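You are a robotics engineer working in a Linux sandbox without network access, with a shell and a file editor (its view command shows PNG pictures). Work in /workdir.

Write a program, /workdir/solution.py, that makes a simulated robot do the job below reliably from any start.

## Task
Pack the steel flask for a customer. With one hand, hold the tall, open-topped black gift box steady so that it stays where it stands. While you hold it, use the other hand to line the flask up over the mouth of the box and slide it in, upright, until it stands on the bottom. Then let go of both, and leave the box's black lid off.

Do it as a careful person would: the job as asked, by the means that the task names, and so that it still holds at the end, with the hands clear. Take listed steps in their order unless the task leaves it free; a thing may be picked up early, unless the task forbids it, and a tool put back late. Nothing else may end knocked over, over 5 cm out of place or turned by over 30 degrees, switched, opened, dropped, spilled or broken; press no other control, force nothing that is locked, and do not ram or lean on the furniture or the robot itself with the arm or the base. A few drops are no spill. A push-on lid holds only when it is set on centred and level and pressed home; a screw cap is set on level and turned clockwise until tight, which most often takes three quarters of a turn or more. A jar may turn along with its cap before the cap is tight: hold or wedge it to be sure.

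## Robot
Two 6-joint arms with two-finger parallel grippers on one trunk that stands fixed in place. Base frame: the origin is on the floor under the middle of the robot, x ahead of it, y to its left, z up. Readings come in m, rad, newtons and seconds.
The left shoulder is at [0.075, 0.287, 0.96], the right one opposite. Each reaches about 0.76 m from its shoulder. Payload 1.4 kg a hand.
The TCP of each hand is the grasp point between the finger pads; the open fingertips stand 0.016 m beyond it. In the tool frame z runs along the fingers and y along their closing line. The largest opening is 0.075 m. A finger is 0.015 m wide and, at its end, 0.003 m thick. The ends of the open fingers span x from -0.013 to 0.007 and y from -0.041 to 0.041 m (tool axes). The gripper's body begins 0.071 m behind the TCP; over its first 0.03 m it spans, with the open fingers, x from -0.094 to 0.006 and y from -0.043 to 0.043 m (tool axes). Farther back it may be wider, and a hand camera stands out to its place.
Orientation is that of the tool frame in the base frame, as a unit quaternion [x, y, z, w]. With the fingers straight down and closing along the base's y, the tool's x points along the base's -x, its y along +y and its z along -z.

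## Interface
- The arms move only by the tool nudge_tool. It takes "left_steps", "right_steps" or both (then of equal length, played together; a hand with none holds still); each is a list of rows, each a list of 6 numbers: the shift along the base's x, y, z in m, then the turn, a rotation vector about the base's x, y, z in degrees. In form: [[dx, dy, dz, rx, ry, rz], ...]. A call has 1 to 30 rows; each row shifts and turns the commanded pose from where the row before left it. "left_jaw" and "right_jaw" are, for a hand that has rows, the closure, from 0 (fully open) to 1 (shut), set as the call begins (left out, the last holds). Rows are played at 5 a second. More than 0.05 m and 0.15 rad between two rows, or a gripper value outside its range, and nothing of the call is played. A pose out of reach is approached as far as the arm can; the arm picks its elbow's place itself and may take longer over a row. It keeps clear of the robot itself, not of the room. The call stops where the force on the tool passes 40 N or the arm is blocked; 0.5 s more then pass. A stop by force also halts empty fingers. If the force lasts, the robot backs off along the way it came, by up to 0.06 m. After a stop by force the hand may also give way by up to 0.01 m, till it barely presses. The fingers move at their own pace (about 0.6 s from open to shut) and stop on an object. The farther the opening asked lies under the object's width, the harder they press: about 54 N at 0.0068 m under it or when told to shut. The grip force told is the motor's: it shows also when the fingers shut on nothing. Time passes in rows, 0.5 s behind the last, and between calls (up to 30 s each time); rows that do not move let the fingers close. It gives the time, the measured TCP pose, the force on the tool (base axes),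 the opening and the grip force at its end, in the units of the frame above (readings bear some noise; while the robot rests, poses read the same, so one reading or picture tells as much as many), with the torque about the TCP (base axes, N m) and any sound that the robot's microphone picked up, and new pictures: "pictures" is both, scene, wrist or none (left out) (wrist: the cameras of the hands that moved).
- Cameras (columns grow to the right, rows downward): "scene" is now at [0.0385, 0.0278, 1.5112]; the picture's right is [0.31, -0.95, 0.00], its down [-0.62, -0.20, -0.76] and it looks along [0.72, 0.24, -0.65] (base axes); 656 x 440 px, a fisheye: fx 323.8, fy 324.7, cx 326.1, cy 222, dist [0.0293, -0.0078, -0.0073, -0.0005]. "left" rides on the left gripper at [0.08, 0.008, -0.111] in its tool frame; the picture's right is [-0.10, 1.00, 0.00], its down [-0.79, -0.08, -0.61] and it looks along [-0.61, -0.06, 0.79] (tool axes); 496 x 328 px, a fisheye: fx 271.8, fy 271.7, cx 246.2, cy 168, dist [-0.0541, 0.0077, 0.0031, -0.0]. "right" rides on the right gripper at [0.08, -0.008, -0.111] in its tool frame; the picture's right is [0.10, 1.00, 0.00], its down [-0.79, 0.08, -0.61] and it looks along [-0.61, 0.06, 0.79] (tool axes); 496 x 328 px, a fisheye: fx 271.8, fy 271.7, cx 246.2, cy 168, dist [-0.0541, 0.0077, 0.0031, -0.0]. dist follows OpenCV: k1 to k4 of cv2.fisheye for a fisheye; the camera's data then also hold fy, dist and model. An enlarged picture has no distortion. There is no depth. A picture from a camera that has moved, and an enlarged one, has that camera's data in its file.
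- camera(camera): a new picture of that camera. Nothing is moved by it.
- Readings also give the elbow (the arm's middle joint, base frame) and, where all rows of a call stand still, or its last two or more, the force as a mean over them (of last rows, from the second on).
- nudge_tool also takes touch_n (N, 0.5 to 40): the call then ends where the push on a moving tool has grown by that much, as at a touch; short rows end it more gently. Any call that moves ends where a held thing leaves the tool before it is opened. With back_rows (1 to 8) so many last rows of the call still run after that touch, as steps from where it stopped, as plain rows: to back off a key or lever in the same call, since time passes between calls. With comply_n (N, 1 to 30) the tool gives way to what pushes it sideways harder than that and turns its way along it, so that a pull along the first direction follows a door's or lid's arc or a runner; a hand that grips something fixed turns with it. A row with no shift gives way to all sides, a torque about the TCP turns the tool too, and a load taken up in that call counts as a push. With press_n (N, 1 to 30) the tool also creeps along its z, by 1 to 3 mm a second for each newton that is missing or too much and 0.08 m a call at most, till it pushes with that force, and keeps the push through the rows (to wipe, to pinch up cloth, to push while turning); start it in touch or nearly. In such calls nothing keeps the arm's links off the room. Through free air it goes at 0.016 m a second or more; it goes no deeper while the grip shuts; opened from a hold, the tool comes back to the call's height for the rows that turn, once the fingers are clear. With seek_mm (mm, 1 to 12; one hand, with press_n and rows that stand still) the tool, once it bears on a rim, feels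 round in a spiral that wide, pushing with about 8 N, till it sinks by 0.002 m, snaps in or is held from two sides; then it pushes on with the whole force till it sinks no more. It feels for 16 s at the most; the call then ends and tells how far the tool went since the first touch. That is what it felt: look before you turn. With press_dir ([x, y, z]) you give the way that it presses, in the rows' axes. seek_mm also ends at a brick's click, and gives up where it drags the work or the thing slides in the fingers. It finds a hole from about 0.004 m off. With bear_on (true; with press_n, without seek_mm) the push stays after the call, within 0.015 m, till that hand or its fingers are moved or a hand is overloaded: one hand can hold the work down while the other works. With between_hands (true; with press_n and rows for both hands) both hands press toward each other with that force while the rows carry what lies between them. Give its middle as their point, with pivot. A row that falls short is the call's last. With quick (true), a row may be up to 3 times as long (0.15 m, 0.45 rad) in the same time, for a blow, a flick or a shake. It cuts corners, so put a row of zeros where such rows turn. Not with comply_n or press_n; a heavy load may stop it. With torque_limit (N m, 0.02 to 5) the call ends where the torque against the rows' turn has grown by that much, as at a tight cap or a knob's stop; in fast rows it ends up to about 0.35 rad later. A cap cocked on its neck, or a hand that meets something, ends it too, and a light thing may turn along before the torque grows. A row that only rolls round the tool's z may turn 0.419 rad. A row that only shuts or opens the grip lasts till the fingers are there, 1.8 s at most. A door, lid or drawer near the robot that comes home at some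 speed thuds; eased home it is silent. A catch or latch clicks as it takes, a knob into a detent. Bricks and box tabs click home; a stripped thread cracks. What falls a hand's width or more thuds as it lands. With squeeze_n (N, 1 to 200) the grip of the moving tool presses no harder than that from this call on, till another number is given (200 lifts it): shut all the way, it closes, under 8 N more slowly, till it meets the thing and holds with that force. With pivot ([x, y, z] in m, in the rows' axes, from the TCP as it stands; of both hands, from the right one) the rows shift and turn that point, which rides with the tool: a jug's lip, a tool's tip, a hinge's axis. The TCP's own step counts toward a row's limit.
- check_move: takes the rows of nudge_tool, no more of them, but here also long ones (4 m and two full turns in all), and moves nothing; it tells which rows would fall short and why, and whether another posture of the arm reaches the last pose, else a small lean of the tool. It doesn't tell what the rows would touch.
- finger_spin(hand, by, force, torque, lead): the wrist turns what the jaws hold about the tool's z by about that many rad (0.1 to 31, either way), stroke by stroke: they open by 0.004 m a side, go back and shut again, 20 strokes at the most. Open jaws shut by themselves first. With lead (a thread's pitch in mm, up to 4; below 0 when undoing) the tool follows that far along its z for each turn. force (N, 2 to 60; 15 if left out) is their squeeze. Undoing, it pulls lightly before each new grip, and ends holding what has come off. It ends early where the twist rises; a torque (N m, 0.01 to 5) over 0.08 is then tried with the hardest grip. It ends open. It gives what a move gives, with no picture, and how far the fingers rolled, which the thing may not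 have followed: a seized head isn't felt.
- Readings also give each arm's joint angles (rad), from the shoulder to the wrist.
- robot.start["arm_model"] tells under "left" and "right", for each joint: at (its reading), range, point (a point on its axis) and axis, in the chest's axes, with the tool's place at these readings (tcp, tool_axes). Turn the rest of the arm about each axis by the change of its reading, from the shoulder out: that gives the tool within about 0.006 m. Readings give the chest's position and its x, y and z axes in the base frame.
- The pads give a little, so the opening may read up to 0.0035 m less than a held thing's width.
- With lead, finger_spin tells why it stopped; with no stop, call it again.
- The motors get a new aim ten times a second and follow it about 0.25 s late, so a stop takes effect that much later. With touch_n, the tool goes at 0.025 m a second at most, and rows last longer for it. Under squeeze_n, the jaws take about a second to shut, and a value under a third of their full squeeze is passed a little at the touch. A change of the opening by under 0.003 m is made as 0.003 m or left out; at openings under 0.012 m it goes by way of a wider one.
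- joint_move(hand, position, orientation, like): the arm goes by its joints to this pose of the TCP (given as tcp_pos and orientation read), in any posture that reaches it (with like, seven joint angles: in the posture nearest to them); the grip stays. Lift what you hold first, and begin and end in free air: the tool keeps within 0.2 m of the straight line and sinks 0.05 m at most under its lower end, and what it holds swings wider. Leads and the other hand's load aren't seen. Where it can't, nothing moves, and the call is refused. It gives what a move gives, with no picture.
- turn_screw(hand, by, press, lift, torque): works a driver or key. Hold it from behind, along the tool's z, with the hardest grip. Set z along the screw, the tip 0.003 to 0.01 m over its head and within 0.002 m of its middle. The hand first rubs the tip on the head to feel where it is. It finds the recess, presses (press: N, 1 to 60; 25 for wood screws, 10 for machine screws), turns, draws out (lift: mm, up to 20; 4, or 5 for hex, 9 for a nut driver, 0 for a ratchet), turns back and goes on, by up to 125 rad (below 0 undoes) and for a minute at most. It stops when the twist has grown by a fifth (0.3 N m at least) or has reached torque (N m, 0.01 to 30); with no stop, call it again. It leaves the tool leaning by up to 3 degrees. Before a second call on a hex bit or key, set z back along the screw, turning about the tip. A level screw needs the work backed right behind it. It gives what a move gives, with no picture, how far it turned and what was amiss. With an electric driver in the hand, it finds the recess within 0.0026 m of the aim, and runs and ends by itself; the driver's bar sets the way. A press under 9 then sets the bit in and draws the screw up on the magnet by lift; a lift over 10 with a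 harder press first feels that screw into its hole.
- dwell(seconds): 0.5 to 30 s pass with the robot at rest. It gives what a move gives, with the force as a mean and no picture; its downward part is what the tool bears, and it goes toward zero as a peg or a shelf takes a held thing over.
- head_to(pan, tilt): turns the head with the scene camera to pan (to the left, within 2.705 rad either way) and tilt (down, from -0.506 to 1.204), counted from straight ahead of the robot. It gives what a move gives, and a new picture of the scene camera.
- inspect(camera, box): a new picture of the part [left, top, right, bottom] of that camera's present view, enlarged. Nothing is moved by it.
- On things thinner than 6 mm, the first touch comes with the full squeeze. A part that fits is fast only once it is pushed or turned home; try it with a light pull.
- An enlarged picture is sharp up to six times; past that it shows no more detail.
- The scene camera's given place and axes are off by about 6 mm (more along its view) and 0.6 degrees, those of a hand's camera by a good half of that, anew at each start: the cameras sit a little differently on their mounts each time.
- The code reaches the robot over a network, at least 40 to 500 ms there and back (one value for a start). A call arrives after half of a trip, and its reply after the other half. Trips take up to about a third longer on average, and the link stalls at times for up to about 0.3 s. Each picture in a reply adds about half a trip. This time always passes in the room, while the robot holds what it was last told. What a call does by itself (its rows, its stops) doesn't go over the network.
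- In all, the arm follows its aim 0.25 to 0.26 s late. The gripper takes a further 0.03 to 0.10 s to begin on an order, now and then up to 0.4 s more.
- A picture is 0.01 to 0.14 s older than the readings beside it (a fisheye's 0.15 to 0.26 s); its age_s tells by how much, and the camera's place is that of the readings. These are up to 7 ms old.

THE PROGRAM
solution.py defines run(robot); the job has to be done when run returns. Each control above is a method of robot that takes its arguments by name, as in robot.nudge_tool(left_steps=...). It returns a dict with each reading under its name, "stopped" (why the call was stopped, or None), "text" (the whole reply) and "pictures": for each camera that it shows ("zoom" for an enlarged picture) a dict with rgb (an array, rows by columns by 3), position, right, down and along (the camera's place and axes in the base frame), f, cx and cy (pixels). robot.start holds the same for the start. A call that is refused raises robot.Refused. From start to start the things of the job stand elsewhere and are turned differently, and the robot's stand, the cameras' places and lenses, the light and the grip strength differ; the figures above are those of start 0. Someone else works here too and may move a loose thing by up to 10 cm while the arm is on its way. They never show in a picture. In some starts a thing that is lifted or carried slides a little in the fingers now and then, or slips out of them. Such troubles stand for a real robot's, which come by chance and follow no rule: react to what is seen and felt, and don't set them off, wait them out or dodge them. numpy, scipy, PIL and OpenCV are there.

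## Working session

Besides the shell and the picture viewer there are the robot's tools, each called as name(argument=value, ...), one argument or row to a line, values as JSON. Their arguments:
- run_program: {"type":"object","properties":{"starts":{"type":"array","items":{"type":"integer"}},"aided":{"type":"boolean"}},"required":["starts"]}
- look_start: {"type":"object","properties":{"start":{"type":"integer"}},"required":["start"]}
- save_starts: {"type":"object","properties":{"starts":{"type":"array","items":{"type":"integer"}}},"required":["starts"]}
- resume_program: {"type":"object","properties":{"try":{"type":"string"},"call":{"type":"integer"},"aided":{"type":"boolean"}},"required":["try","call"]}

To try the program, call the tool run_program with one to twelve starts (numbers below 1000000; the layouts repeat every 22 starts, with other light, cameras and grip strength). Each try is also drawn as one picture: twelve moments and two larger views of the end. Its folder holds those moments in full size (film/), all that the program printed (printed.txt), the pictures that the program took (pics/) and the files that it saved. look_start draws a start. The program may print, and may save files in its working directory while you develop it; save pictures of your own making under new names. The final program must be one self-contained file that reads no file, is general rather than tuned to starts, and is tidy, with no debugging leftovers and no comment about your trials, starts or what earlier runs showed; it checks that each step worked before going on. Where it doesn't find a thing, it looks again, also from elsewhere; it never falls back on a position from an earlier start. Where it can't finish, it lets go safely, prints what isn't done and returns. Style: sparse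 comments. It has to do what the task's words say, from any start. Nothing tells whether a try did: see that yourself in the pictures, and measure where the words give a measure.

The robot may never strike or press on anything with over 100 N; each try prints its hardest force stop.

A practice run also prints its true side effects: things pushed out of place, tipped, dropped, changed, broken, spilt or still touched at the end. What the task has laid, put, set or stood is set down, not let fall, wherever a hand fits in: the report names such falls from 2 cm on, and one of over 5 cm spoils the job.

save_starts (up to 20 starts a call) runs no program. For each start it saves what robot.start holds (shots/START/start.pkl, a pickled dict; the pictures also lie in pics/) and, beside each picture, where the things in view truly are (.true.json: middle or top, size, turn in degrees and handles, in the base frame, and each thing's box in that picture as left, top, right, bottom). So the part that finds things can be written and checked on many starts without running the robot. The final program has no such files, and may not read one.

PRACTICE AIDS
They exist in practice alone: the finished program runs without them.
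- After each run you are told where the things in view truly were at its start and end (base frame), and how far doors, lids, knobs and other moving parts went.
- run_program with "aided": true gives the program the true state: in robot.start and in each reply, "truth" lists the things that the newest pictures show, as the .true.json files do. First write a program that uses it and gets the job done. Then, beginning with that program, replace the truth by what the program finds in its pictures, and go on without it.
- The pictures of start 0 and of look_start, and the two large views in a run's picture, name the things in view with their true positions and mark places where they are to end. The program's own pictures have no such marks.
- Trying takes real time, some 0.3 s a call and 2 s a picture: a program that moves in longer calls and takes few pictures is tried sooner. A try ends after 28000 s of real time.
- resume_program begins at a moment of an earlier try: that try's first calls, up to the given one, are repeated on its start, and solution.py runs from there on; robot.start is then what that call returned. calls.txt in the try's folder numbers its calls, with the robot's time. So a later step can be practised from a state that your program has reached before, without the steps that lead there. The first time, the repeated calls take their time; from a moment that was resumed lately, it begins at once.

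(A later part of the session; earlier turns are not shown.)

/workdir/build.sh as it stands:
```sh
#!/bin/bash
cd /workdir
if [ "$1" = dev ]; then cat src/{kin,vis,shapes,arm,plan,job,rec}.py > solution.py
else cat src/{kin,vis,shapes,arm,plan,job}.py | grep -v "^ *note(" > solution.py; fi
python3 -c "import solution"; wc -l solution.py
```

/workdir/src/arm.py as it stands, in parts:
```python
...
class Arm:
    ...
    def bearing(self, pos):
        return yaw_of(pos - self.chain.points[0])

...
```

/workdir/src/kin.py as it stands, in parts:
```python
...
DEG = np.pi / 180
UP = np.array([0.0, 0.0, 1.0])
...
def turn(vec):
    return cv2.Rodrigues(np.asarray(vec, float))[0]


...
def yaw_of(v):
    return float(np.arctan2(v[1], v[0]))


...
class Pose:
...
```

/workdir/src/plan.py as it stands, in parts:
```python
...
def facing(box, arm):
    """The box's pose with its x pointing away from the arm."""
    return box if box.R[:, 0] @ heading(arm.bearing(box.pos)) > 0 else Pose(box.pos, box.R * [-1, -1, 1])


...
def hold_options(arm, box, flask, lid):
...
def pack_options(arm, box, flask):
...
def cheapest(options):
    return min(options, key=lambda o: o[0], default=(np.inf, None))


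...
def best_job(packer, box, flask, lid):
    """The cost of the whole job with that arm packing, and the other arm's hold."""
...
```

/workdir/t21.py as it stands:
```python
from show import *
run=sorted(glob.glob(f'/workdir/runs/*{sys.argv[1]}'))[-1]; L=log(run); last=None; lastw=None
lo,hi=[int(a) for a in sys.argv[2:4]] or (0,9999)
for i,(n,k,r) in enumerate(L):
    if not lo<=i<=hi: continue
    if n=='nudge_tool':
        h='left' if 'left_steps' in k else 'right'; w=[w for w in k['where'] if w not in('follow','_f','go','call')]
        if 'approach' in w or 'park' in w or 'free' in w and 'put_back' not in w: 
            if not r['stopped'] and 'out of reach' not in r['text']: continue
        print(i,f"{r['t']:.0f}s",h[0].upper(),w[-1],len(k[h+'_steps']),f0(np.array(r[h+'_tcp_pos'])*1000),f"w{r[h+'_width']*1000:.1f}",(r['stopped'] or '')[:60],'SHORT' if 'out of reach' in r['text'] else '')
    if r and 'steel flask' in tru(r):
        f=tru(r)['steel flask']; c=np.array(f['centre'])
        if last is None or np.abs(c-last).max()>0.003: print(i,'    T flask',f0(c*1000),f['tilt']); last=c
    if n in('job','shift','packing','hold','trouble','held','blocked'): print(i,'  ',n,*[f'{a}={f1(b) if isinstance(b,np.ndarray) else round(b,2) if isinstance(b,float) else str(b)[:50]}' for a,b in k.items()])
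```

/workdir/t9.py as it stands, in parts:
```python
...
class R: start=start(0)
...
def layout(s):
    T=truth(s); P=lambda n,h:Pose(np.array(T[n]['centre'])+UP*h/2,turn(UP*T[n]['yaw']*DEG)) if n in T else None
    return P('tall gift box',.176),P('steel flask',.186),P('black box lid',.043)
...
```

run_program(
  starts=[220,221,222,223,224,225,226,228,229,230,231],
  aided=true,
)

```text
start 220: the program ran to its end; ended at 354 s after 177 calls; force stops 0; side effects: none; picture: runs/014_start220/film.png
truly, at the start (base frame, m): tall gift box middle [0.618, -0.17, 0.881], turned -99.0 degrees; steel flask middle [0.429, 0.184, 0.886], turned -168.0 degrees; tall gift box inside top [0.618, -0.17, 0.795], turned -99.0 degrees; black box lid middle [0.546, -0.276, 0.815], turned -97.0 degrees; parcel scale tare button middle [0.604, -0.454, 0.812], slid to -0.0 (shut 0.0, open 0.002); ink pad lid middle [0.684, -0.065, 0.808], turned to -0.0 degrees (shut 0.0, open 120.0); souvenir stamp middle [0.694, 0.044, 0.832], turned -87.0 degrees; ink pad middle [0.687, -0.066, 0.799], turned -97.0 degrees
truly, at the end (base frame, m): tall gift box middle [0.62, -0.17, 0.881], turned -103.0 degrees; steel flask middle [0.619, -0.167, 0.888], turned -157.0 degrees; tall gift box inside top [0.62, -0.17, 0.795], turned -103.0 degrees; black box lid middle [0.546, -0.276, 0.815], turned -97.0 degrees; parcel scale tare button middle [0.604, -0.454, 0.812], slid to -0.0 (shut 0.0, open 0.002); glass pen middle [0.593, 0.48, 0.822], turned -97.0 degrees; pen box middle [0.593, 0.48, 0.81], turned -97.0 degrees; pen box lid middle [0.593, 0.48, 0.804], turned -97.0 degrees; glass pen middle [0.601, 0.525, 0.822], turned -97.0 degrees; pen box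 middle [0.599, 0.525, 0.81], turned -97.0 degrees; pen box lid middle [0.599, 0.525, 0.804], turned -97.0 degrees; glass pen middle [0.606, 0.569, 0.822], turned -97.0 degrees; pen box middle [0.608, 0.569, 0.81], turned -97.0 degrees; pen box lid middle [0.608, 0.569, 0.804], turned -97.0 degrees; nib guard middle [0.674, 0.516, 0.825], turned -97.0 degrees; glass pen middle [0.606, 0.617, 0.822], turned -97.0 degrees
truly, parts that move: parcel scale tare button slides from 0 (shut) to 2 (open) mm: -0 at the start, -0 to -0 on the way, -0 at the end; ink pad lid turns from 0 (shut) to 120 (open) degrees: -0 at the start, -0 to -0 on the way, -0 at the end; print key slides from 0 (shut) to 3 (open) mm: -0 at the start, -0 to -0 on the way, -0 at the end; printer power switch slides from 0 (shut) to 10 (open) mm: 0 at the start, 0 to 0 on the way, 0 at the end; printer lid turns from 0 (shut) to 105 (open) degrees: -0 at the start, -0 to -0 on the way, -0 at the end; bath start key slides from 0 (shut) to 3 (open) mm: -0 at the start, -0 to -0 on the way, -0 at the end; bath timer dial turns from 0 (shut) to 180 (open) degrees: 0 at the start, 0 to 0 on the way, 0 at the end
Trouble: stopped in row 6 (left hand): the held thing left the tool; the commanded pose is now the measured one
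Trouble: the flask has slid to the edge of the fingers
The flask stands in the box.

start 221: the program ran to its end; ended at 174 s after 91 calls; force stops 0; side effects: none; picture: runs/014_start221/film.png
truly, at the start (base frame, m): tall gift box middle [0.566, 0.037, 0.881], turned 52.0 degrees; steel flask middle [0.523, 0.228, 0.886], turned -114.0 degrees; black box lid middle [0.592, -0.159, 0.814], turned -84.0 degrees; souvenir stamp middle [0.667, 0.185, 0.832], turned -74.0 degrees; writing board middle [0.664, 0.306, 0.794], turned -88.0 degrees; pen box middle [0.471, 0.588, 0.81], turned -84.0 degrees; glass pen middle [0.471, 0.588, 0.822], turned -84.0 degrees; pen box lid middle [0.471, 0.588, 0.803], turned -84.0 degrees
truly, at the end (base frame, m): tall gift box middle [0.565, 0.037, 0.881], turned 51.0 degrees; steel flask middle [0.571, 0.039, 0.888], turned -137.0 degrees; glass pen middle [0.471, 0.588, 0.822], turned -84.0 degrees; pen box middle [0.471, 0.588, 0.81], turned -84.0 degrees; ink bottle cap middle [0.655, 0.631, 0.939], turned -74.0 degrees; pen box lid middle [0.471, 0.588, 0.803], turned -84.0 degrees; glass pen middle [0.47, 0.633, 0.822], turned -84.0 degrees; pen box middle [0.468, 0.633, 0.81], turned -84.0 degrees; ink bottle middle [0.655, 0.631, 0.909], turned -74.0 degrees; price card middle [0.64, 0.724, 0.994], turned -87.0 degrees; ink bottle cap middle [0.639, 0.691, 0.939], turned -56.0 degrees; pen box lid middle [0.468, 0.633, 0.803], turned -84.0 degrees; nib guard middle [0.543, 0.641, 0.824], turned -84.0 degrees; card holder middle [0.642, 0.724, 0.985], turned -87.0 degrees; glass pen middle [0.464, 0.678, 0.822], turned -84.0 degrees; pen box middle [0.466, 0.678, 0.81], turned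 -84.0 degrees
truly, parts that move: ink pad lid turns from 0 (shut) to 120 (open) degrees: -0 at the start, -0 to -0 on the way, -0 at the end; parcel scale tare button slides from 0 (shut) to 2 (open) mm: -0 at the start, -0 to -0 on the way, -0 at the end; printer power switch slides from 0 (shut) to 10 (open) mm: 0 at the start, 0 to 0 on the way, 0 at the end; bath start key slides from 0 (shut) to 3 (open) mm: -0 at the start, -0 to -0 on the way, -0 at the end; print key slides from 0 (shut) to 3 (open) mm: -0 at the start, -0 to -0 on the way, -0 at the end; bath timer dial turns from 0 (shut) to 180 (open) degrees: 0 at the start, 0 to 0 on the way, 0 at the end; bath lid turns from 0 (shut) to 105 (open) degrees: -0 at the start, -0 to -0 on the way, -0 at the end
The flask stands in the box.

start 222: the program ran to its end; ended at 130 s after 76 calls; force stops 0; side effects: none; picture: runs/014_start222/film.png
truly, at the start (base frame, m): tall gift box middle [0.408, -0.16, 0.881], turned 70.0 degrees; steel flask middle [0.382, 0.002, 0.886], turned -180.0 degrees; tall gift box inside top [0.408, -0.16, 0.794], turned 70.0 degrees; black box lid middle [0.503, -0.231, 0.814], turned -90.0 degrees; souvenir stamp middle [0.613, 0.104, 0.832], turned -80.0 degrees; ink pad lid middle [0.615, -0.006, 0.808], turned to -0.0 degrees (shut 0.0, open 120.0); ink pad middle [0.618, -0.006, 0.799], turned -90.0 degrees; writing board middle [0.623, 0.224, 0.794], turned -94.0 degrees
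truly, at the end (base frame, m): tall gift box middle [0.408, -0.16, 0.881], turned 70.0 degrees; steel flask middle [0.413, -0.157, 0.888], turned 172.0 degrees; ink bottle cap middle [0.648, 0.549, 0.939], turned -80.0 degrees; glass pen middle [0.461, 0.525, 0.822], turned -90.0 degrees; price card middle [0.643, 0.643, 0.994], turned -93.0 degrees; pen box middle [0.461, 0.525, 0.81], turned -90.0 degrees; card holder middle [0.645, 0.643, 0.985], turned -93.0 degrees; ink bottle cap middle [0.639, 0.61, 0.939], turned -62.0 degrees; glass pen middle [0.465, 0.57, 0.822], turned -90.0 degrees; pen box lid middle [0.461, 0.525, 0.803], turned -90.0 degrees; ink bottle middle [0.648, 0.549, 0.909], turned -80.0 degrees; pen box middle [0.463, 0.57, 0.81], turned -90.0 degrees; pen box lid middle [0.463, 0.57, 0.803], turned -90.0 degrees; glass pen middle [0.464, 0.615, 0.822], turned -90.0 degrees; black box lid middle [0.503, -0.231, 0.814], turned -90.0 degrees; price card middle [0.582, 0.636, 0.877], turned -90.0 degrees
truly, parts that move: ink pad lid turns from 0 (shut) to 120 (open) degrees: -0 at the start, -0 to -0 on the way, -0 at the end; parcel scale tare button slides from 0 (shut) to 2 (open) mm: -0 at the start, -0 to -0 on the way, -0 at the end; print key slides from 0 (shut) to 3 (open) mm: -0 at the start, -0 to -0 on the way, -0 at the end; printer power switch slides from 0 (shut) to 10 (open) mm: 0 at the start, 0 to 0 on the way, 0 at the end; bath start key slides from 0 (shut) to 3 (open) mm: -0 at the start, -0 to -0 on the way, -0 at the end; bath timer dial turns from 0 (shut) to 180 (open) degrees: 0 at the start, 0 to 0 on the way, 0 at the end
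The flask stands in the box.

start 223: the program ran to its end; ended at 131 s after 82 calls; force stops 0; side effects: none; picture: runs/014_start223/film.png
truly, at the start (base frame, m): tall gift box middle [0.5, -0.054, 0.894], turned -18.0 degrees; steel flask middle [0.452, 0.195, 0.899], turned 144.0 degrees; tall gift box inside top [0.5, -0.054, 0.807], turned -18.0 degrees; souvenir stamp middle [0.684, 0.172, 0.845], turned -77.0 degrees; ink pad lid middle [0.693, 0.062, 0.821], turned to -0.0 degrees (shut 0.0, open 120.0); ink pad middle [0.696, 0.062, 0.812], turned -87.0 degrees; black box lid middle [0.594, -0.169, 0.827], turned -87.0 degrees
truly, at the end (base frame, m): tall gift box middle [0.5, -0.055, 0.894], turned -17.0 degrees; steel flask middle [0.508, -0.056, 0.901], turned 83.0 degrees; glass pen middle [0.508, 0.583, 0.835], turned -87.0 degrees; pen box middle [0.508, 0.583, 0.823], turned -87.0 degrees; pen box lid middle [0.508, 0.583, 0.816], turned -87.0 degrees; glass pen middle [0.509, 0.629, 0.835], turned -87.0 degrees; pen box middle [0.507, 0.629, 0.823], turned -87.0 degrees; ink bottle cap middle [0.694, 0.618, 0.952], turned -77.0 degrees; pen box lid middle [0.507, 0.629, 0.816], turned -87.0 degrees; nib guard middle [0.582, 0.633, 0.837], turned -87.0 degrees; glass pen middle [0.505, 0.674, 0.835], turned -87.0 degrees; ink bottle middle [0.694, 0.618, 0.922], turned -77.0 degrees; ink bottle cap middle [0.681, 0.679, 0.952], turned -59.0 degrees; price card middle [0.683, 0.712, 1.007], turned -90.0 degrees; pen box middle [0.507, 0.674, 0.823], turned -87.0 degrees; card holder middle [0.685, 0.712, 0.998], turned -90.0 degrees
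truly, parts that move: ink pad lid turns from 0 (shut) to 120 (open) degrees: -0 at the start, -0 to -0 on the way, -0 at the end; parcel scale tare button slides from 0 (shut) to 2 (open) mm: -0 at the start, -0 to -0 on the way, -0 at the end; printer power switch slides from 0 (shut) to 10 (open) mm: 0 at the start, 0 to 0 on the way, 0 at the end; bath start key slides from 0 (shut) to 3 (open) mm: -0 at the start, -0 to -0 on the way, -0 at the end; bath timer dial turns from 0 (shut) to 180 (open) degrees: 0 at the start, 0 to 0 on the way, 0 at the end; print key slides from 0 (shut) to 3 (open) mm: -0 at the start, -0 to -0 on the way, -0 at the end
The flask stands in the box.

start 224: the program ran to its end; ended at 136 s after 82 calls; force stops 0; side effects: none; picture: runs/014_start224/film.png
truly, at the start (base frame, m): tall gift box middle [0.586, 0.007, 0.898], turned -139.0 degrees; steel flask middle [0.388, 0.106, 0.903], turned 136.0 degrees; black box lid middle [0.596, -0.174, 0.831], turned -85.0 degrees; souvenir stamp middle [0.676, 0.17, 0.849], turned -75.0 degrees; ink pad lid middle [0.688, 0.06, 0.825], turned to -0.0 degrees (shut 0.0, open 120.0); ink pad middle [0.691, 0.06, 0.816], turned -85.0 degrees
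truly, at the end (base frame, m): tall gift box middle [0.585, 0.006, 0.898], turned -139.0 degrees; steel flask middle [0.595, 0.013, 0.905], turned 139.0 degrees; glass pen middle [0.488, 0.576, 0.839], turned -85.0 degrees; pen box middle [0.488, 0.576, 0.827], turned -85.0 degrees; pen box lid middle [0.488, 0.576, 0.82], turned -85.0 degrees; glass pen middle [0.488, 0.621, 0.839], turned -85.0 degrees; ink bottle cap middle [0.672, 0.616, 0.956], turned -75.0 degrees; pen box middle [0.486, 0.621, 0.827], turned -85.0 degrees; pen box lid middle [0.486, 0.621, 0.82], turned -85.0 degrees; nib guard middle [0.56, 0.627, 0.841], turned -85.0 degrees; price card middle [0.659, 0.709, 1.011], turned -88.0 degrees; glass pen middle [0.483, 0.666, 0.839], turned -85.0 degrees; ink bottle cap middle [0.658, 0.676, 0.956], turned -57.0 degrees; ink bottle middle [0.672, 0.616, 0.926], turned -75.0 degrees; card holder middle [0.661, 0.709, 1.002], turned -88.0 degrees; pen box middle [0.485, 0.666, 0.827], turned -85.0 degrees
truly, parts that move: ink pad lid turns from 0 (shut) to 120 (open) degrees: -0 at the start, -0 to -0 on the way, -0 at the end; parcel scale tare button slides from 0 (shut) to 2 (open) mm: -0 at the start, -0 to -0 on the way, -0 at the end; printer power switch slides from 0 (shut) to 10 (open) mm: 0 at the start, 0 to 0 on the way, 0 at the end; bath start key slides from 0 (shut) to 3 (open) mm: -0 at the start, -0 to -0 on the way, -0 at the end; print key slides from 0 (shut) to 3 (open) mm: -0 at the start, -0 to -0 on the way, -0 at the end; bath timer dial turns from 0 (shut) to 180 (open) degrees: 0 at the start, 0 to 0 on the way, 0 at the end; bath lid turns from 0 (shut) to 105 (open) degrees: -0 at the start, -0 to -0 on the way, -0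 at the end
The flask stands in the box.

start 225: the program ran to its end; ended at 221 s after 124 calls; force stops 0; side effects: none; picture: runs/014_start225/film.png
truly, at the start (base frame, m): tall gift box middle [0.506, -0.036, 0.888], turned -110.0 degrees; steel flask middle [0.514, 0.16, 0.893], turned -174.0 degrees; tall gift box inside top [0.506, -0.036, 0.802], turned -110.0 degrees; black box lid middle [0.537, -0.249, 0.821], turned -87.0 degrees; souvenir stamp middle [0.628, 0.092, 0.839], turned -77.0 degrees; writing board middle [0.631, 0.213, 0.801], turned -91.0 degrees; ink pad lid middle [0.636, -0.018, 0.815], turned to -0.0 degrees (shut 0.0, open 120.0); ink pad middle [0.639, -0.017, 0.806], turned -87.0 degrees; writing board middle [0.628, 0.358, 0.801], turned -84.0 degrees
truly, at the end (base frame, m): tall gift box middle [0.505, -0.036, 0.888], turned -110.0 degrees; steel flask middle [0.508, -0.038, 0.895], turned 167.0 degrees; ink bottle cap middle [0.638, 0.538, 0.946], turned -77.0 degrees; price card middle [0.627, 0.632, 1.001], turned -90.0 degrees; glass pen middle [0.452, 0.504, 0.829], turned -87.0 degrees; card holder middle [0.629, 0.632, 0.992], turned -90.0 degrees; ink bottle cap middle [0.625, 0.599, 0.946], turned -59.0 degrees; pen box middle [0.452, 0.504, 0.817], turned -87.0 degrees; glass pen middle [0.453, 0.549, 0.829], turned -87.0 degrees; pen box lid middle [0.452, 0.504, 0.81], turned -87.0 degrees; ink bottle middle [0.638, 0.538, 0.916], turned -77.0 degrees; pen box middle [0.451, 0.549, 0.817], turned -87.0 degrees; glass pen middle [0.45, 0.594, 0.829], turned -87.0 degrees; price card middle [0.567, 0.621, 0.884], turned -87.0 degrees; pen box lid middle [0.451, 0.549, 0.81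], turned -87.0 degrees; acrylic riser middle [0.658, 0.61, 0.928], turned -87.0 degrees
truly, parts that move: ink pad lid turns from 0 (shut) to 120 (open) degrees: -0 at the start, -0 to -0 on the way, -0 at the end; parcel scale tare button slides from 0 (shut) to 2 (open) mm: -0 at the start, -0 to -0 on the way, -0 at the end; bath start key slides from 0 (shut) to 3 (open) mm: -0 at the start, -0 to -0 on the way, -0 at the end; printer power switch slides from 0 (shut) to 10 (open) mm: 0 at the start, 0 to 0 on the way, 0 at the end; bath timer dial turns from 0 (shut) to 180 (open) degrees: 0 at the start, 0 to 0 on the way, 0 at the end; print key slides from 0 (shut) to 3 (open) mm: -0 at the start, -0 to -0 on the way, -0 at the end; bath lid turns from 0 (shut) to 105 (open) degrees: -0 at the start, -0 to -0 on the way, -0 at the end
Trouble: stopped in row 6 (left hand): the held thing left the tool; the commanded pose is now the measured one
The flask stands in the box.

start 226: the program ran to its end; ended at 169 s after 91 calls; force stops 0; side effects: none; picture: runs/014_start226/film.png
truly, at the start (base frame, m): tall gift box middle [0.503, -0.049, 0.896], turned 80.0 degrees; steel flask middle [0.475, 0.052, 0.901], turned -72.0 degrees; black box lid middle [0.639, -0.235, 0.829], turned -95.0 degrees
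truly, at the end (base frame, m): tall gift box middle [0.506, -0.049, 0.896], turned 79.0 degrees; steel flask middle [0.507, -0.043, 0.903], turned -59.0 degrees; black box lid middle [0.639, -0.235, 0.829], turned -95.0 degrees; parcel scale tare button middle [0.701, -0.412, 0.827], slid to -0.0 (shut 0.0, open 0.002); glass pen middle [0.669, 0.521, 0.837], turned -95.0 degrees; pen box middle [0.669, 0.521, 0.825], turned -95.0 degrees
truly, parts that move: parcel scale tare button slides from 0 (shut) to 2 (open) mm: -0 at the start, -0 to -0 on the way, -0 at the end; ink pad lid turns from 0 (shut) to 120 (open) degrees: -0 at the start, -0 to -0 on the way, -0 at the end
The flask stands in the box.

start 228: the program ran to its end; ended at 154 s after 99 calls; force stops 0; side effects: none; picture: runs/014_start228/film.png
truly, at the start (base frame, m): tall gift box middle [0.446, 0.009, 0.891], turned 165.0 degrees; steel flask middle [0.454, 0.196, 0.896], turned -68.0 degrees; black box lid middle [0.55, -0.219, 0.825], turned -83.0 degrees; souvenir stamp middle [0.62, 0.127, 0.842], turned -73.0 degrees; writing board middle [0.616, 0.247, 0.804], turned -87.0 degrees; pen box middle [0.419, 0.527, 0.82], turned -83.0 degrees; ink pad lid middle [0.635, 0.018, 0.818], turned to -0.0 degrees (shut 0.0, open 120.0); glass pen middle [0.419, 0.527, 0.832], turned -83.0 degrees; pen box lid middle [0.419, 0.527, 0.814], turned -83.0 degrees; ink pad middle [0.638, 0.019, 0.809], turned -83.0 degrees; writing board middle [0.603, 0.392, 0.804], turned -80.0 degrees
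truly, at the end (base frame, m): tall gift box middle [0.446, 0.01, 0.891], turned 168.0 degrees; steel flask middle [0.459, 0.009, 0.898], turned -130.0 degrees; ink bottle cap middle [0.602, 0.573, 0.949], turned -73.0 degrees; price card middle [0.586, 0.666, 1.005], turned -86.0 degrees; glass pen middle [0.419, 0.527, 0.832], turned -83.0 degrees; ink bottle cap middle [0.586, 0.633, 0.949], turned -55.0 degrees; card holder middle [0.588, 0.666, 0.995], turned -86.0 degrees; pen box middle [0.419, 0.527, 0.82], turned -83.0 degrees; ink bottle middle [0.602, 0.573, 0.92], turned -73.0 degrees; glass pen middle [0.417, 0.572, 0.832], turned -83.0 degrees; pen box lid middle [0.419, 0.527, 0.814], turned -83.0 degrees; pen box middle [0.415, 0.572, 0.82], turned -83.0 degrees; acrylic riser middle [0.618, 0.646, 0.931], turned -83.0 degrees; price card middle [0.526, 0.651, 0.888], turned -83.0 degrees; ink bottle middle [0.586, 0.633, 0.92], turned -55.0 degrees; pen box lid middle [0.415, 0.572, 0.814], turned -83.0 degrees
truly, parts that move: ink pad lid turns from 0 (shut) to 120 (open) degrees: -0 at the start, -0 to -0 on the way, -0 at the end; bath start key slides from 0 (shut) to 3 (open) mm: -0 at the start, -0 to -0 on the way, -0 at the end; bath timer dial turns from 0 (shut) to 180 (open) degrees: 0 at the start, 0 to 0 on the way, 0 at the end; printer power switch slides from 0 (shut) to 10 (open) mm: 0 at the start, 0 to 0 on the way, 0 at the end; print key slides from 0 (shut) to 3 (open) mm: -0 at the start, -0 to -0 on the way, -0 at the end; parcel scale tare button slides from 0 (shut) to 2 (open) mm: -0 at the start, -0 to -0 on the way, -0 at the end
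The flask stands in the box.

start 229: the program ran to its end; ended at 131 s after 81 calls; force stops 0; side effects: none; picture: runs/014_start229/film.png
truly, at the start (base frame, m): tall gift box middle [0.422, -0.143, 0.883], turned -120.0 degrees; steel flask middle [0.453, 0.191, 0.888], turned -25.0 degrees; tall gift box inside top [0.422, -0.143, 0.796], turned -120.0 degrees; parcel scale tare button middle [0.575, -0.425, 0.814], slid to -0.0 (shut 0.0, open 0.002); black box lid middle [0.507, -0.25, 0.816], turned -94.0 degrees; souvenir stamp middle [0.639, 0.077, 0.834], turned -84.0 degrees; ink pad lid middle [0.634, -0.033, 0.81], turned to -0.0 degrees (shut 0.0, open 120.0); ink pad middle [0.637, -0.033, 0.801], turned -94.0 degrees
truly, at the end (base frame, m): tall gift box middle [0.424, -0.146, 0.883], turned -122.0 degrees; steel flask middle [0.425, -0.151, 0.89], turned -61.0 degrees; glass pen middle [0.516, 0.507, 0.824], turned -94.0 degrees; pen box middle [0.516, 0.507, 0.812], turned -94.0 degrees; glass pen middle [0.522, 0.552, 0.824], turned -94.0 degrees; pen box lid middle [0.516, 0.507, 0.805], turned -94.0 degrees; black box lid middle [0.507, -0.25, 0.816], turned -94.0 degrees; ink bottle cap middle [0.704, 0.518, 0.941], turned -84.0 degrees; pen box middle [0.52, 0.552, 0.812], turned -94.0 degrees; price card middle [0.705, 0.612, 0.996], turned -97.0 degrees; pen box lid middle [0.52, 0.552, 0.805], turned -94.0 degrees; glass pen middle [0.524, 0.597, 0.824], turned -94.0 degrees; card holder middle [0.707, 0.612, 0.987], turned -97.0 degrees; ink bottle cap middle [0.699, 0.58, 0.941], turned -66.0 degrees; nib guard middle [0.595, 0.547, 0.826], turned -94.0 degrees; pen box middle [0.526, 0.597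, 0.812], turned -94.0 degrees
truly, parts that move: parcel scale tare button slides from 0 (shut) to 2 (open) mm: -0 at the start, -0 to -0 on the way, -0 at the end; ink pad lid turns from 0 (shut) to 120 (open) degrees: -0 at the start, -0 to -0 on the way, -0 at the end; printer power switch slides from 0 (shut) to 10 (open) mm: 0 at the start, 0 to 0 on the way, 0 at the end; print key slides from 0 (shut) to 3 (open) mm: -0 at the start, -0 to -0 on the way, -0 at the end
The flask stands in the box.

start 230: the program ran to its end; ended at 151 s after 82 calls; force stops 0; side effects: none; picture: runs/014_start230/film.png
truly, at the start (base frame, m): tall gift box middle [0.405, -0.056, 0.885], turned -40.0 degrees; steel flask middle [0.421, 0.213, 0.89], turned 69.0 degrees; black box lid middle [0.555, -0.271, 0.819], turned -88.0 degrees; souvenir stamp middle [0.652, 0.068, 0.836], turned -78.0 degrees; writing board middle [0.658, 0.188, 0.798], turned -92.0 degrees; ink pad lid middle [0.659, -0.042, 0.813], turned to -0.0 degrees (shut 0.0, open 120.0); ink pad middle [0.662, -0.042, 0.803], turned -88.0 degrees; pen box middle [0.484, 0.482, 0.815], turned -88.0 degrees; glass pen middle [0.484, 0.482, 0.827], turned -88.0 degrees; pen box lid middle [0.484, 0.482, 0.808], turned -88.0 degrees; writing board middle [0.657, 0.333, 0.798], turned -85.0 degrees
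truly, at the end (base frame, m): tall gift box middle [0.409, -0.058, 0.885], turned -34.0 degrees; steel flask middle [0.415, -0.067, 0.892], turned -1.0 degrees; glass pen middle [0.484, 0.482, 0.827], turned -88.0 degrees; ink bottle cap middle [0.67, 0.514, 0.944], turned -78.0 degrees; pen box middle [0.484, 0.482, 0.815], turned -88.0 degrees; glass pen middle [0.486, 0.528, 0.827], turned -88.0 degrees; price card middle [0.662, 0.607, 0.999], turned -91.0 degrees; pen box lid middle [0.484, 0.482, 0.808], turned -88.0 degrees; pen box middle [0.484, 0.528, 0.815], turned -88.0 degrees; ink bottle cap middle [0.659, 0.574, 0.944], turned -60.0 degrees; glass pen middle [0.483, 0.573, 0.827], turned -88.0 degrees; pen box lid middle [0.484, 0.528, 0.808], turned -88.0 degrees; nib guard middle [0.559, 0.531, 0.829], turned -88.0 degrees; price card middle [0.601, 0.597, 0.882], turned -88.0 degrees; ink bottle middle [0.67, 0.514, 0.914], turned -78.0 degrees; pen box middle [0.485, 0.573, 0.815], turned -88.0 degrees
truly, parts that move: ink pad lid turns from 0 (shut) to 120 (open) degrees: -0 at the start, -0 to -0 on the way, -0 at the end; bath start key slides from 0 (shut) to 3 (open) mm: -0 at the start, -0 to -0 on the way, -0 at the end
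The flask stands in the box.

start 231: the program ran to its end; ended at 150 s after 80 calls; force stops 0; side effects: none; picture: runs/014_start231/film.png
truly, at the start (base frame, m): tall gift box middle [0.451, -0.044, 0.897], turned 0.0 degrees; steel flask middle [0.568, 0.065, 0.902], turned -85.0 degrees; black box lid middle [0.537, -0.28, 0.831], turned -91.0 degrees; souvenir stamp middle [0.653, 0.052, 0.848], turned -81.0 degrees; writing board middle [0.665, 0.172, 0.81], turned -95.0 degrees; ink pad lid middle [0.653, -0.058, 0.825], turned to -0.0 degrees (shut 0.0, open 120.0); ink pad middle [0.656, -0.058, 0.815], turned -91.0 degrees; pen box middle [0.509, 0.476, 0.827], turned -91.0 degrees; glass pen middle [0.509, 0.476, 0.838], turned -91.0 degrees; pen box lid middle [0.509, 0.476, 0.82], turned -91.0 degrees
truly, at the end (base frame, m): tall gift box middle [0.449, -0.042, 0.897], turned 0.0 degrees; steel flask middle [0.458, -0.041, 0.904], turned -126.0 degrees; glass pen middle [0.509, 0.476, 0.838], turned -91.0 degrees; pen box middle [0.509, 0.476, 0.827], turned -91.0 degrees; glass pen middle [0.513, 0.521, 0.838], turned -91.0 degrees; pen box lid middle [0.509, 0.476, 0.82], turned -91.0 degrees; pen box middle [0.511, 0.521, 0.827], turned -91.0 degrees; ink bottle cap middle [0.696, 0.497, 0.956], turned -81.0 degrees; price card middle [0.693, 0.591, 1.011], turned -94.0 degrees; glass pen middle [0.513, 0.566, 0.838], turned -91.0 degrees; pen box lid middle [0.511, 0.521, 0.82], turned -91.0 degrees; card holder middle [0.695, 0.59, 1.002], turned -94.0 degrees; ink bottle cap middle [0.689, 0.558, 0.956], turned -63.0 degrees; pen box middle [0.515, 0.566, 0.827], turned -91.0 degrees; nib guard middle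 [0.586, 0.52, 0.841], turned -91.0 degrees; price card middle [0.632, 0.584, 0.894], turned -91.0 degrees
truly, parts that move: ink pad lid turns from 0 (shut) to 120 (open) degrees: -0 at the start, -0 to -0 on the way, -0 at the end; bath timer dial turns from 0 (shut) to 180 (open) degrees: 0 at the start, 0 to 0 on the way, 0 at the end; bath lid turns from 0 (shut) to 105 (open) degrees: -0 at the start, -0 to -0 on the way, -0 at the end; bath start key slides from 0 (shut) to 3 (open) mm: -0 at the start, -0 to -0 on the way, -0 at the end; printer power switch slides from 0 (shut) to 10 (open) mm: 0 at the start, 0 to 0 on the way, 0 at the end
The flask stands in the box.
```

```bash
cd /workdir && for r in 220 225; do echo == $r; python3 t21.py 014_start$r | grep -v "line_up\|sink_to" | cut -c1-130 | awk '/held top/{k=$3$4$5; if(k==l) next; l=k} {print}' | head -48; done
```

```text
== 220
0     T flask [429 184 886] 0
16    job cost=6.14 arm=left
17    hold skew=-7.0 pitch=16.0 depth=0.03
45 60s R grip 9 [612 -200 937] w66.0  
51    packing cost=5.29 bearing=-40.89 yaw=0.0 pitch=5.0 lean=6.0 swing=0.0
74 84s L grip 9 [428 181 969] w45.6  
78 87s L take_weight 7 [428 180 1006] w0.0 stopped in row 6 (left hand): the held thing left the tool;  
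79    trouble what=Trouble text=('stopped in row 6 (left hand): the held thing lef
104    job cost=6.03 arm=left
105    hold skew=-7.0 pitch=16.0 depth=0.03
129 151s R grip 9 [611 -200 938] w66.0  
135    packing cost=5.27 bearing=-40.88 yaw=0.0 pitch=5.0 lean=6.0 swing=0.0
160 176s L grip 9 [427 179 968] w45.6  
164 178s L take_weight 7 [423 179 994] w45.6  
164     T flask [423 179 896] 1
168    held top=[1.6 0.5 1.1] axis=[-0.0 -4.5] same=0.18 new=0.65
169    trouble what=Trouble text=('the flask has slid to the edge of the fingers',)
170 180s L settle 3 [424 180 1009] w45.6  
170     T flask [423 180 910] 1
172 183s L set_down 11 [424 181 984] w45.6  
172     T flask [425 181 886] 1
174 185s L open 5 [424 181 984] w51.7  
201    job cost=6.22 arm=left
202    hold skew=-7.0 pitch=16.0 depth=0.03
222 248s R grip 9 [612 -200 938] w66.0  
228    packing cost=5.59 bearing=-40.85 yaw=0.0 pitch=5.0 lean=6.0 swing=0.0
249 270s L grip 9 [423 179 967] w45.9  
253 273s L take_weight 7 [422 179 998] w45.9  
253     T flask [423 180 918] 1
257    held top=[-14.6 0.2 -3.7] axis=[-0.1 -5.4] same=0.64 new=0.64
258 281s L carry 30 [517 -77 1162] w45.6  
258     T flask [519 -76 1080] 6
259 283s L carry 6 [530 -101 1164] w45.6  
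259     T flask [533 -102 1081] 7
263    held top=[-15.7 0.3 -4.7] axis=[-0.5 -6.2] same=0.55 new=0.71
269 288s L carry 11 [606 -165 1164] w45.6  
269     T flask [606 -170 1079] 7
282     T flask [609 -168 1076] 7
284     T flask [613 -169 1051] 5
297 296s L enter 3 [617 -162 1128] w45.6  
297     T flask [613 -166 1041] 4
310     T flask [616 -167 1037] 4
323     T flask [619 -167 967] 1
328     T flask [619 -166 928] 1
333     T flask [616 -166 911] 1
338     T flask [619 -167 908] 2
350     T flask [618 -165 898] 1
368 324s L open 5 [625 -166 982] w52.4  
== 225
0     T flask [514 160 893] 0
16    job cost=0.6 arm=left
17    hold skew=0.0 pitch=16.0 depth=0.03
37 53s R grip 9 [489 -61 954] w63.0  
43    packing cost=0.6 bearing=-36.95 yaw=0.0 pitch=15.0 lean=0.0 swing=0.0
68 74s L grip 9 [518 161 968] w46.2  
72 77s L take_weight 7 [513 162 987] w46.2  
72     T flask [508 163 912] 1
76    held top=[-15.4 0.1 -3.6] axis=[0.3 -13.6] same=0.68 new=0.68
77 80s L carry 23 [518 160 1064] w0.0 stopped in row 6 (left hand): the held thing left the tool;  
77     T flask [507 170 894] 3
78    trouble what=Trouble text=('stopped in row 6 (left hand): the held thing lef
91     T flask [509 165 893] 0
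102    job cost=0.62 arm=left
103    hold skew=0.0 pitch=16.0 depth=0.03
125 133s R grip 9 [489 -61 954] w63.0  
131    packing cost=0.62 bearing=-36.96 yaw=0.0 pitch=15.0 lean=0.0 swing=0.0
152 152s L grip 9 [511 166 967] w46.2  
156 155s L take_weight 7 [507 167 989] w46.2  
156     T flask [505 167 914] 0
160    held top=[-16.6 0.0 -2.4] axis=[-0.1 -13.9] same=0.7 new=0.7
161 160s L carry 23 [519 61 1175] w46.2  
161     T flask [517 63 1100] 0
165    held top=[-17.9 0.5 -1.4] axis=[-0.0 -15.0] same=0.66 new=0.78
171 165s L carry 11 [505 -35 1164] w46.2  
171     T flask [504 -34 1089] 1
184     T flask [505 -36 1085] 1
188     T flask [507 -38 1073] 1
203 175s L enter 6 [507 -39 1124] w46.2  
203     T flask [505 -37 1048] 2
217     T flask [503 -36 1021] 1
230     T flask [506 -32 991] 1
235     T flask [506 -31 955] 1
240     T flask [505 -32 919] 1
245     T flask [508 -38 904] 0
251     T flask [508 -38 901] 0
263 197s L open 5 [510 -39 982] w52.3  
263     T flask [509 -38 895] 0
265 199s L pack 6 [511 -38 1011] w52.3  
```

View /workdir/runs/014_start230/film.png

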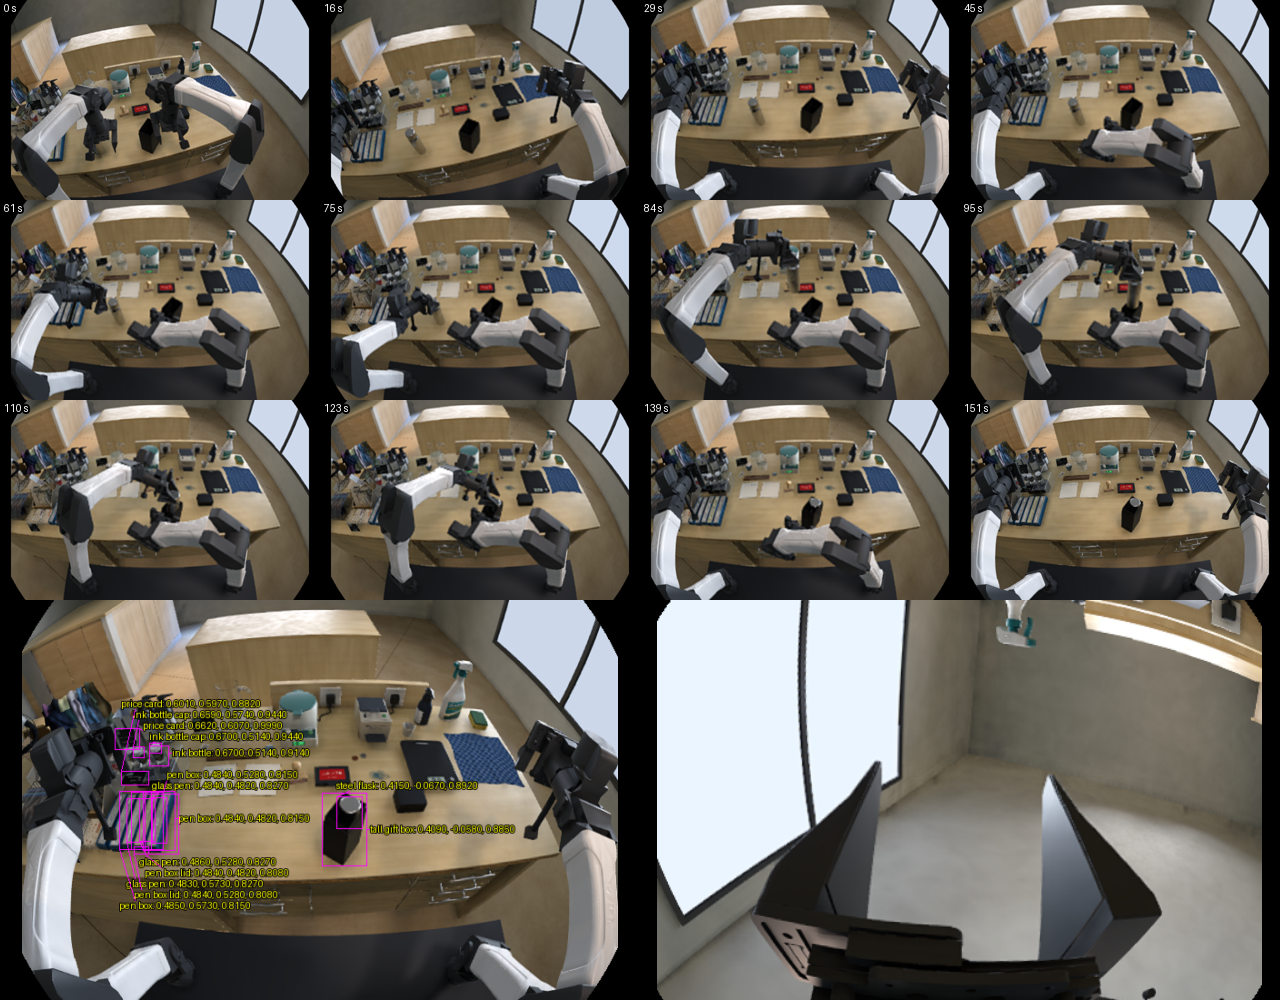

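```bash
cd /workdir; cat t9.py; cat dev.py | head -40; cat lib_dev.py; nproc; python3 t9.py | paste - - | cut -c1-220
```

```text
from dev import *
exec(open('src/arm.py').read()); exec(open('src/plan.py').read())
class R: start=start(0)
rig=Rig(R); K,H=rig.left,rig.right
def layout(s):
    T=truth(s); P=lambda n,h:Pose(np.array(T[n]['centre'])+UP*h/2,turn(UP*T[n]['yaw']*DEG)) if n in T else None
    return P('tall gift box',.176),P('steel flask',.186),P('black box lid',.043)
if __name__=='__main__':
  for s in range(22):
    t0=time.time(); box,flask,lid=layout(s); box=facing(box,H)
    c,h=best_job(K,box,flask,lid); balls=H.balls(H.reach(box*h.grip),0.064)
    c2,p,y,r=best_way(K,pack_options(K,box,flask),flask,box,balls)
    print(f'{s} c{c:.1f} sk{h.skew/DEG:.0f} p{h.pitch/DEG:.0f} d{h.depth} | y{p.yaw/DEG:.0f} p{p.pitch/DEG:.0f} l{p.lean/DEG:.0f} s{p.swing/DEG:.0f} side {(yaw_of(flask.pos)-yaw_of(box.pos))/DEG:.0f} {time.time()-t0:.0f}s')
from lib_dev import *
from mont import mont
import time,os,sys
from PIL import Image
for f in ('kin','vis','shapes'): exec(open(f'/workdir/src/{f}.py').read())
np.set_printoptions(precision=3,suppress=True,linewidth=170)
def load(run,n,cam='zoom'):
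    c=json.load(open(f'{run}/pics/{n:03d}_{cam}.json')); c['rgb']=np.array(Image.open(f'{run}/pics/{n:03d}_{cam}.png').convert('RGB')); return c
def draw(view,shape,g,im=None,col=(255,0,0)):
    im=(255*(view.rgb/255.)**0.75).astype(np.uint8) if im is None else im
    _,uv,n,w,d,_=view.trace(shape,g.pos,g.R)
    for p,q in zip(uv,n):
        cv2.circle(im,tuple((p*16).astype(int).tolist()),10,col,-1,cv2.LINE_AA,4)
    return im
import json,pickle,glob,numpy as np
def truth(s):
    d={}
    for f in glob.glob(f'/workdir/shots/{s}/pics/*.true.json'):
        for t in json.load(open(f))['things']: d[t['name']]=t
    return d
def start(s): return pickle.load(open(f'/workdir/shots/{s}/start.pkl','rb'))
2
0 c6.3 sk-7 p16 d0.03 | y0 p0 l6 s0 side 39 4s	1 c0.9 sk0 p16 d0.03 | y-15 p15 l0 s0 side 20 3s
2 c0.6 sk0 p16 d0.03 | y0 p15 l0 s0 side 22 3s	3 c3.1 sk7 p12 d0.03 | y-45 p15 l0 s-15 side 30 3s
4 c1.1 sk0 p16 d0.03 | y-30 p15 l0 s0 side 15 3s	5 c0.7 sk0 p16 d0.03 | y0 p15 l0 s0 side 21 3s
6 c0.6 sk0 p16 d0.03 | y0 p15 l0 s0 side 12 3s	7 c1.4 sk0 p8 d0.03 | y-45 p15 l0 s0 side 11 3s
8 c2.4 sk7 p12 d0.03 | y-60 p15 l0 s0 side 22 3s	9 c1.1 sk0 p16 d0.03 | y0 p15 l0 s0 side 42 3s
10 c7.9 sk14 p12 d0.05 | y-60 p10 l0 s0 side 35 3s	11 c1.3 sk0 p8 d0.03 | y-45 p15 l0 s0 side 12 3s
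12 c4.9 sk0 p24 d0.03 | y-15 p0 l0 s-30 side 50 4s	13 c1.1 sk0 p16 d0.03 | y0 p20 l0 s0 side 27 3s
14 c0.8 sk0 p16 d0.03 | y0 p15 l0 s0 side 31 3s	15 c1.4 sk0 p16 d0.03 | y-45 p15 l0 s0 side 41 3s
16 c1.2 sk0 p16 d0.03 | y0 p15 l0 s0 side 42 3s	17 c0.9 sk0 p16 d0.03 | y-15 p15 l0 s0 side 23 3s
18 c1.7 sk0 p24 d0.03 | y-45 p15 l0 s0 side 35 3s	19 c1.8 sk0 p16 d0.03 | y-60 p10 l0 s0 side 26 3s
20 c1.2 sk0 p16 d0.03 | y0 p15 l0 s0 side 47 3s	21 c1.1 sk0 p16 d0.03 | y-30 p15 l0 s0 side 26 3s
```

```bash
cd /workdir && cat > t22.py <<'E'
from t9 import *
for s in range(22):
    box,flask,lid=layout(s); b=facing(box,H)
    print(s,(box.pos[:2]*1000).round(),round(yaw_of(b.R[:,0])/DEG),'rel right',round((yaw_of(b.R[:,0])-H.bearing(b.pos))/DEG),'dL',round(1000*np.linalg.norm((box.pos-K.chain.points[0])[:2])),'flask',(flask.pos[:2]*1000).round(),round(1000*np.linalg.norm((box.pos-flask.pos)[:2])),'lid',lid and (lid.pos[:2]*1000).round())
E
python3 t22.py
```

```text
0 [ 619. -170.] 81 rel right 68 dL 730 flask [429. 184.] 402 lid [ 546. -275.]
1 [566.  37.] 52 rel right 18 dL 570 flask [523. 228.] 196 lid [ 592. -159.]
2 [ 408. -160.] 70 rel right 48 dL 577 flask [382.   2.] 164 lid [ 503. -231.]
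3 [500. -54.] -18 rel right -47 dL 565 flask [452. 195.] 254 lid None
4 [586.   7.] 41 rel right 11 dL 602 flask [388. 106.] 221 lid [ 596. -174.]
5 [506. -36.] 70 rel right 39 dL 559 flask [514. 160.] 196 lid [ 537. -249.]
6 [503. -49.] 80 rel right 50 dL 564 flask [475.  52.] 105 lid [ 639. -235.]
7 [501. -45.] 2 rel right -28 dL 560 flask [574.  59.] 127 lid [ 493. -286.]
8 [446.   8.] -15 rel right -54 dL 484 flask [454. 196.] 188 lid [ 550. -219.]
9 [ 422. -143.] 60 rel right 37 dL 572 flask [452. 191.] 335 lid [ 507. -250.]
10 [405. -56.] -40 rel right -75 dL 496 flask [421. 213.] 269 lid [ 555. -271.]
11 [451. -44.] 0 rel right -33 dL 521 flask [568.  65.] 160 lid [ 537. -280.]
12 [ 411. -296.] -3 rel right -4 dL 692 flask [528. 136.] 448 lid [ 539. -341.]
13 [494. -66.] 64 rel right 36 dL 568 flask [335. 120.] 245 lid [ 508. -255.]
14 [421. -70.] 56 rel right 23 dL 517 flask [386. 156.] 229 lid [ 500. -278.]
15 [ 336. -153.] -7 rel right -35 dL 530 flask [430. 125.] 293 lid [ 488. -284.]
16 [ 460. -183.] 51 rel right 35 dL 627 flask [371. 136.] 331 lid [ 582. -230.]
17 [425.   7.] 45 rel right 5 dL 468 flask [487. 215.] 217 lid [ 583. -212.]
18 [ 349. -128.] 12 rel right -19 dL 516 flask [493. 134.] 299 lid [ 540. -247.]
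19 [369. -88.] -11 rel right -45 dL 496 flask [535. 119.] 265 lid [ 526. -275.]
20 [ 373. -108.] 56 rel right 24 dL 514 flask [402. 244.] 353 lid [ 532. -232.]
21 [550.  72.] 43 rel right 6 dL 541 flask [453. 305.] 252 lid [ 574. -179.]
```

```bash
cd /workdir && cat > t23.py <<'E'
from t9 import *
seed=int(sys.argv[1]); rng=np.random.default_rng(seed); Ls=[layout(s) for s in range(22)]
for n in range(int(sys.argv[2])):
    while True:
        b=Ls[rng.integers(22)][0]; z=b.pos[2]
        box=Pose(b.pos+[*rng.uniform(-.04,.04,2),0],turn(UP*rng.uniform(-45,90)*DEG))
        flask=Pose([*(Ls[rng.integers(22)][1].pos[:2]+rng.uniform(-.04,.04,2)),z+.01])
        lid=Pose([rng.uniform(.49,.62),rng.uniform(-.33,-.16),z-.133])
        if np.linalg.norm((box.pos-flask.pos)[:2])>.1 and np.linalg.norm((box.pos-lid.pos)[:2])>.12 and flask.pos[1]>box.pos[1]+.08: break
    b=facing(box,H); c,h=best_job(K,b,flask,lid)
    if c>5: print(f'c{c:.1f}',(box.pos[:2]*1000).round(),round(yaw_of(b.R[:,0])/DEG),'rel',round((yaw_of(b.R[:,0])-H.bearing(b.pos))/DEG),'dL',round(1000*np.linalg.norm((box.pos-K.chain.points[0])[:2])),'flask',(flask.pos[:2]*1000).round(),'lid',(lid.pos[:2]*1000).round(),h and f'sk{h.skew/DEG:.0f}', 'hold',round(cheapest(hold_options(H,b,flask,lid))[0],1),'pack',round(cheapest(pack_options(K,b,flask))[0],1),flush=True)
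E
export OMP_NUM_THREADS=1; (python3 t23.py 1 60 > /tmp/a.txt &  python3 t23.py 2 60 > /tmp/b.txt; wait); cat /tmp/a.txt /tmp/b.txt | sort -t c -k2 -g
```

```text
c5.2 [ 333. -103.] -33 rel -68 dL 487 flask [522. 178.] lid [ 514. -321.] sk14 hold 2.0 pack 0.0
c5.6 [435. -62.] -34 rel -66 dL 522 flask [608.  69.] lid [ 505. -311.] sk7 hold 0.2 pack 0.0
c6.6 [528. -63.] -6 rel -33 dL 593 flask [397.  40.] lid [ 502. -256.] sk7 hold 1.2 pack 0.0
c6.9 [613.  25.] 4 rel -26 dL 618 flask [524. 125.] lid [ 504. -295.] sk0 hold 0.0 pack 0.0
c7.8 [ 424. -291.] -25 rel -26 dL 694 flask [470.  66.] lid [ 545. -222.] sk7 hold 0.0 pack 1.0
c9.1 [ 397. -276.] -42 rel -46 dL 668 flask [487. 241.] lid [ 605. -255.] sk7 hold 0.0 pack 0.7
c9.4 [456.  23.] -31 rel -70 dL 483 flask [374. 176.] lid [ 563. -297.] sk11 hold 1.0 pack 0.2
c10.8 [ 643. -159.] 31 rel 17 dL 742 flask [451. 189.] lid [ 504. -263.] sk0 hold 0.0 pack 4.2
c11.6 [494. -20.] -39 rel -72 dL 539 flask [541. 159.] lid [ 495. -327.] sk7 hold 0.8 pack 0.0
c11.7 [495. -64.] -42 rel -71 dL 567 flask [518. 141.] lid [ 493. -302.] sk7 hold 0.8 pack 0.0
c11.8 [495. -38.] -42 rel -73 dL 551 flask [549. 153.] lid [ 597. -179.] sk11 hold 1.0 pack 0.0
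c12.1 [443.  36.] -38 rel -80 dL 465 flask [468. 300.] lid [ 544. -210.] sk14 hold 3.3 pack 0.0
c14.4 [526. -17.] -43 rel -74 dL 564 flask [546. 246.] lid [ 608. -284.] sk11 hold 1.8 pack 0.0
c14.4 [530.   4.] -40 rel -73 dL 556 flask [446. 212.] lid [ 585. -282.] sk11 hold 1.8 pack 0.0
c14.5 [423.  36.] -41 rel -84 dL 449 flask [490. 123.] lid [ 599. -212.] sk17 hold 5.4 pack 0.0
c16.5 [574.  45.] -22 rel -56 dL 574 flask [463. 159.] lid [ 502. -294.] sk14 hold 6.2 pack 0.0
c21.0 [446.  -0.] -19 rel -56 dL 489 flask [309.  94.] lid [ 568. -311.] sk17 hold 9.4 pack 0.1
c26.8 [437.  16.] -40 rel -80 dL 472 flask [365. 151.] lid [ 510. -264.] sk17 hold 8.9 pack 0.1
c28.2 [ 626. -158.] -18 rel -32 dL 728 flask [549. 184.] lid [ 509. -293.] sk7 hold 0.0 pack 2.6
c40.1 [ 589. -161.] -26 rel -40 dL 702 flask [370. 145.] lid [ 571. -308.] sk7 hold 0.0 pack 2.9
c44.2 [340. -49.] -45 rel -86 dL 448 flask [377.  71.] lid [ 573. -322.] sk17 hold 12.5 pack 0.0
cinf [ 376. -329.] -95 rel -90 dL 703 flask [513. 121.] lid [ 507. -264.] None hold inf pack 1.5
cinf [ 656. -158.] -7 rel -21 dL 752 flask [419. 221.] lid [ 532. -238.] sk0 hold 0.0 pack inf
```

```bash
cd /workdir && ./build.sh dev && cat >> solution.py <<'E'
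TOO_HARD = 5
E
```

```text
1467 solution.py
```

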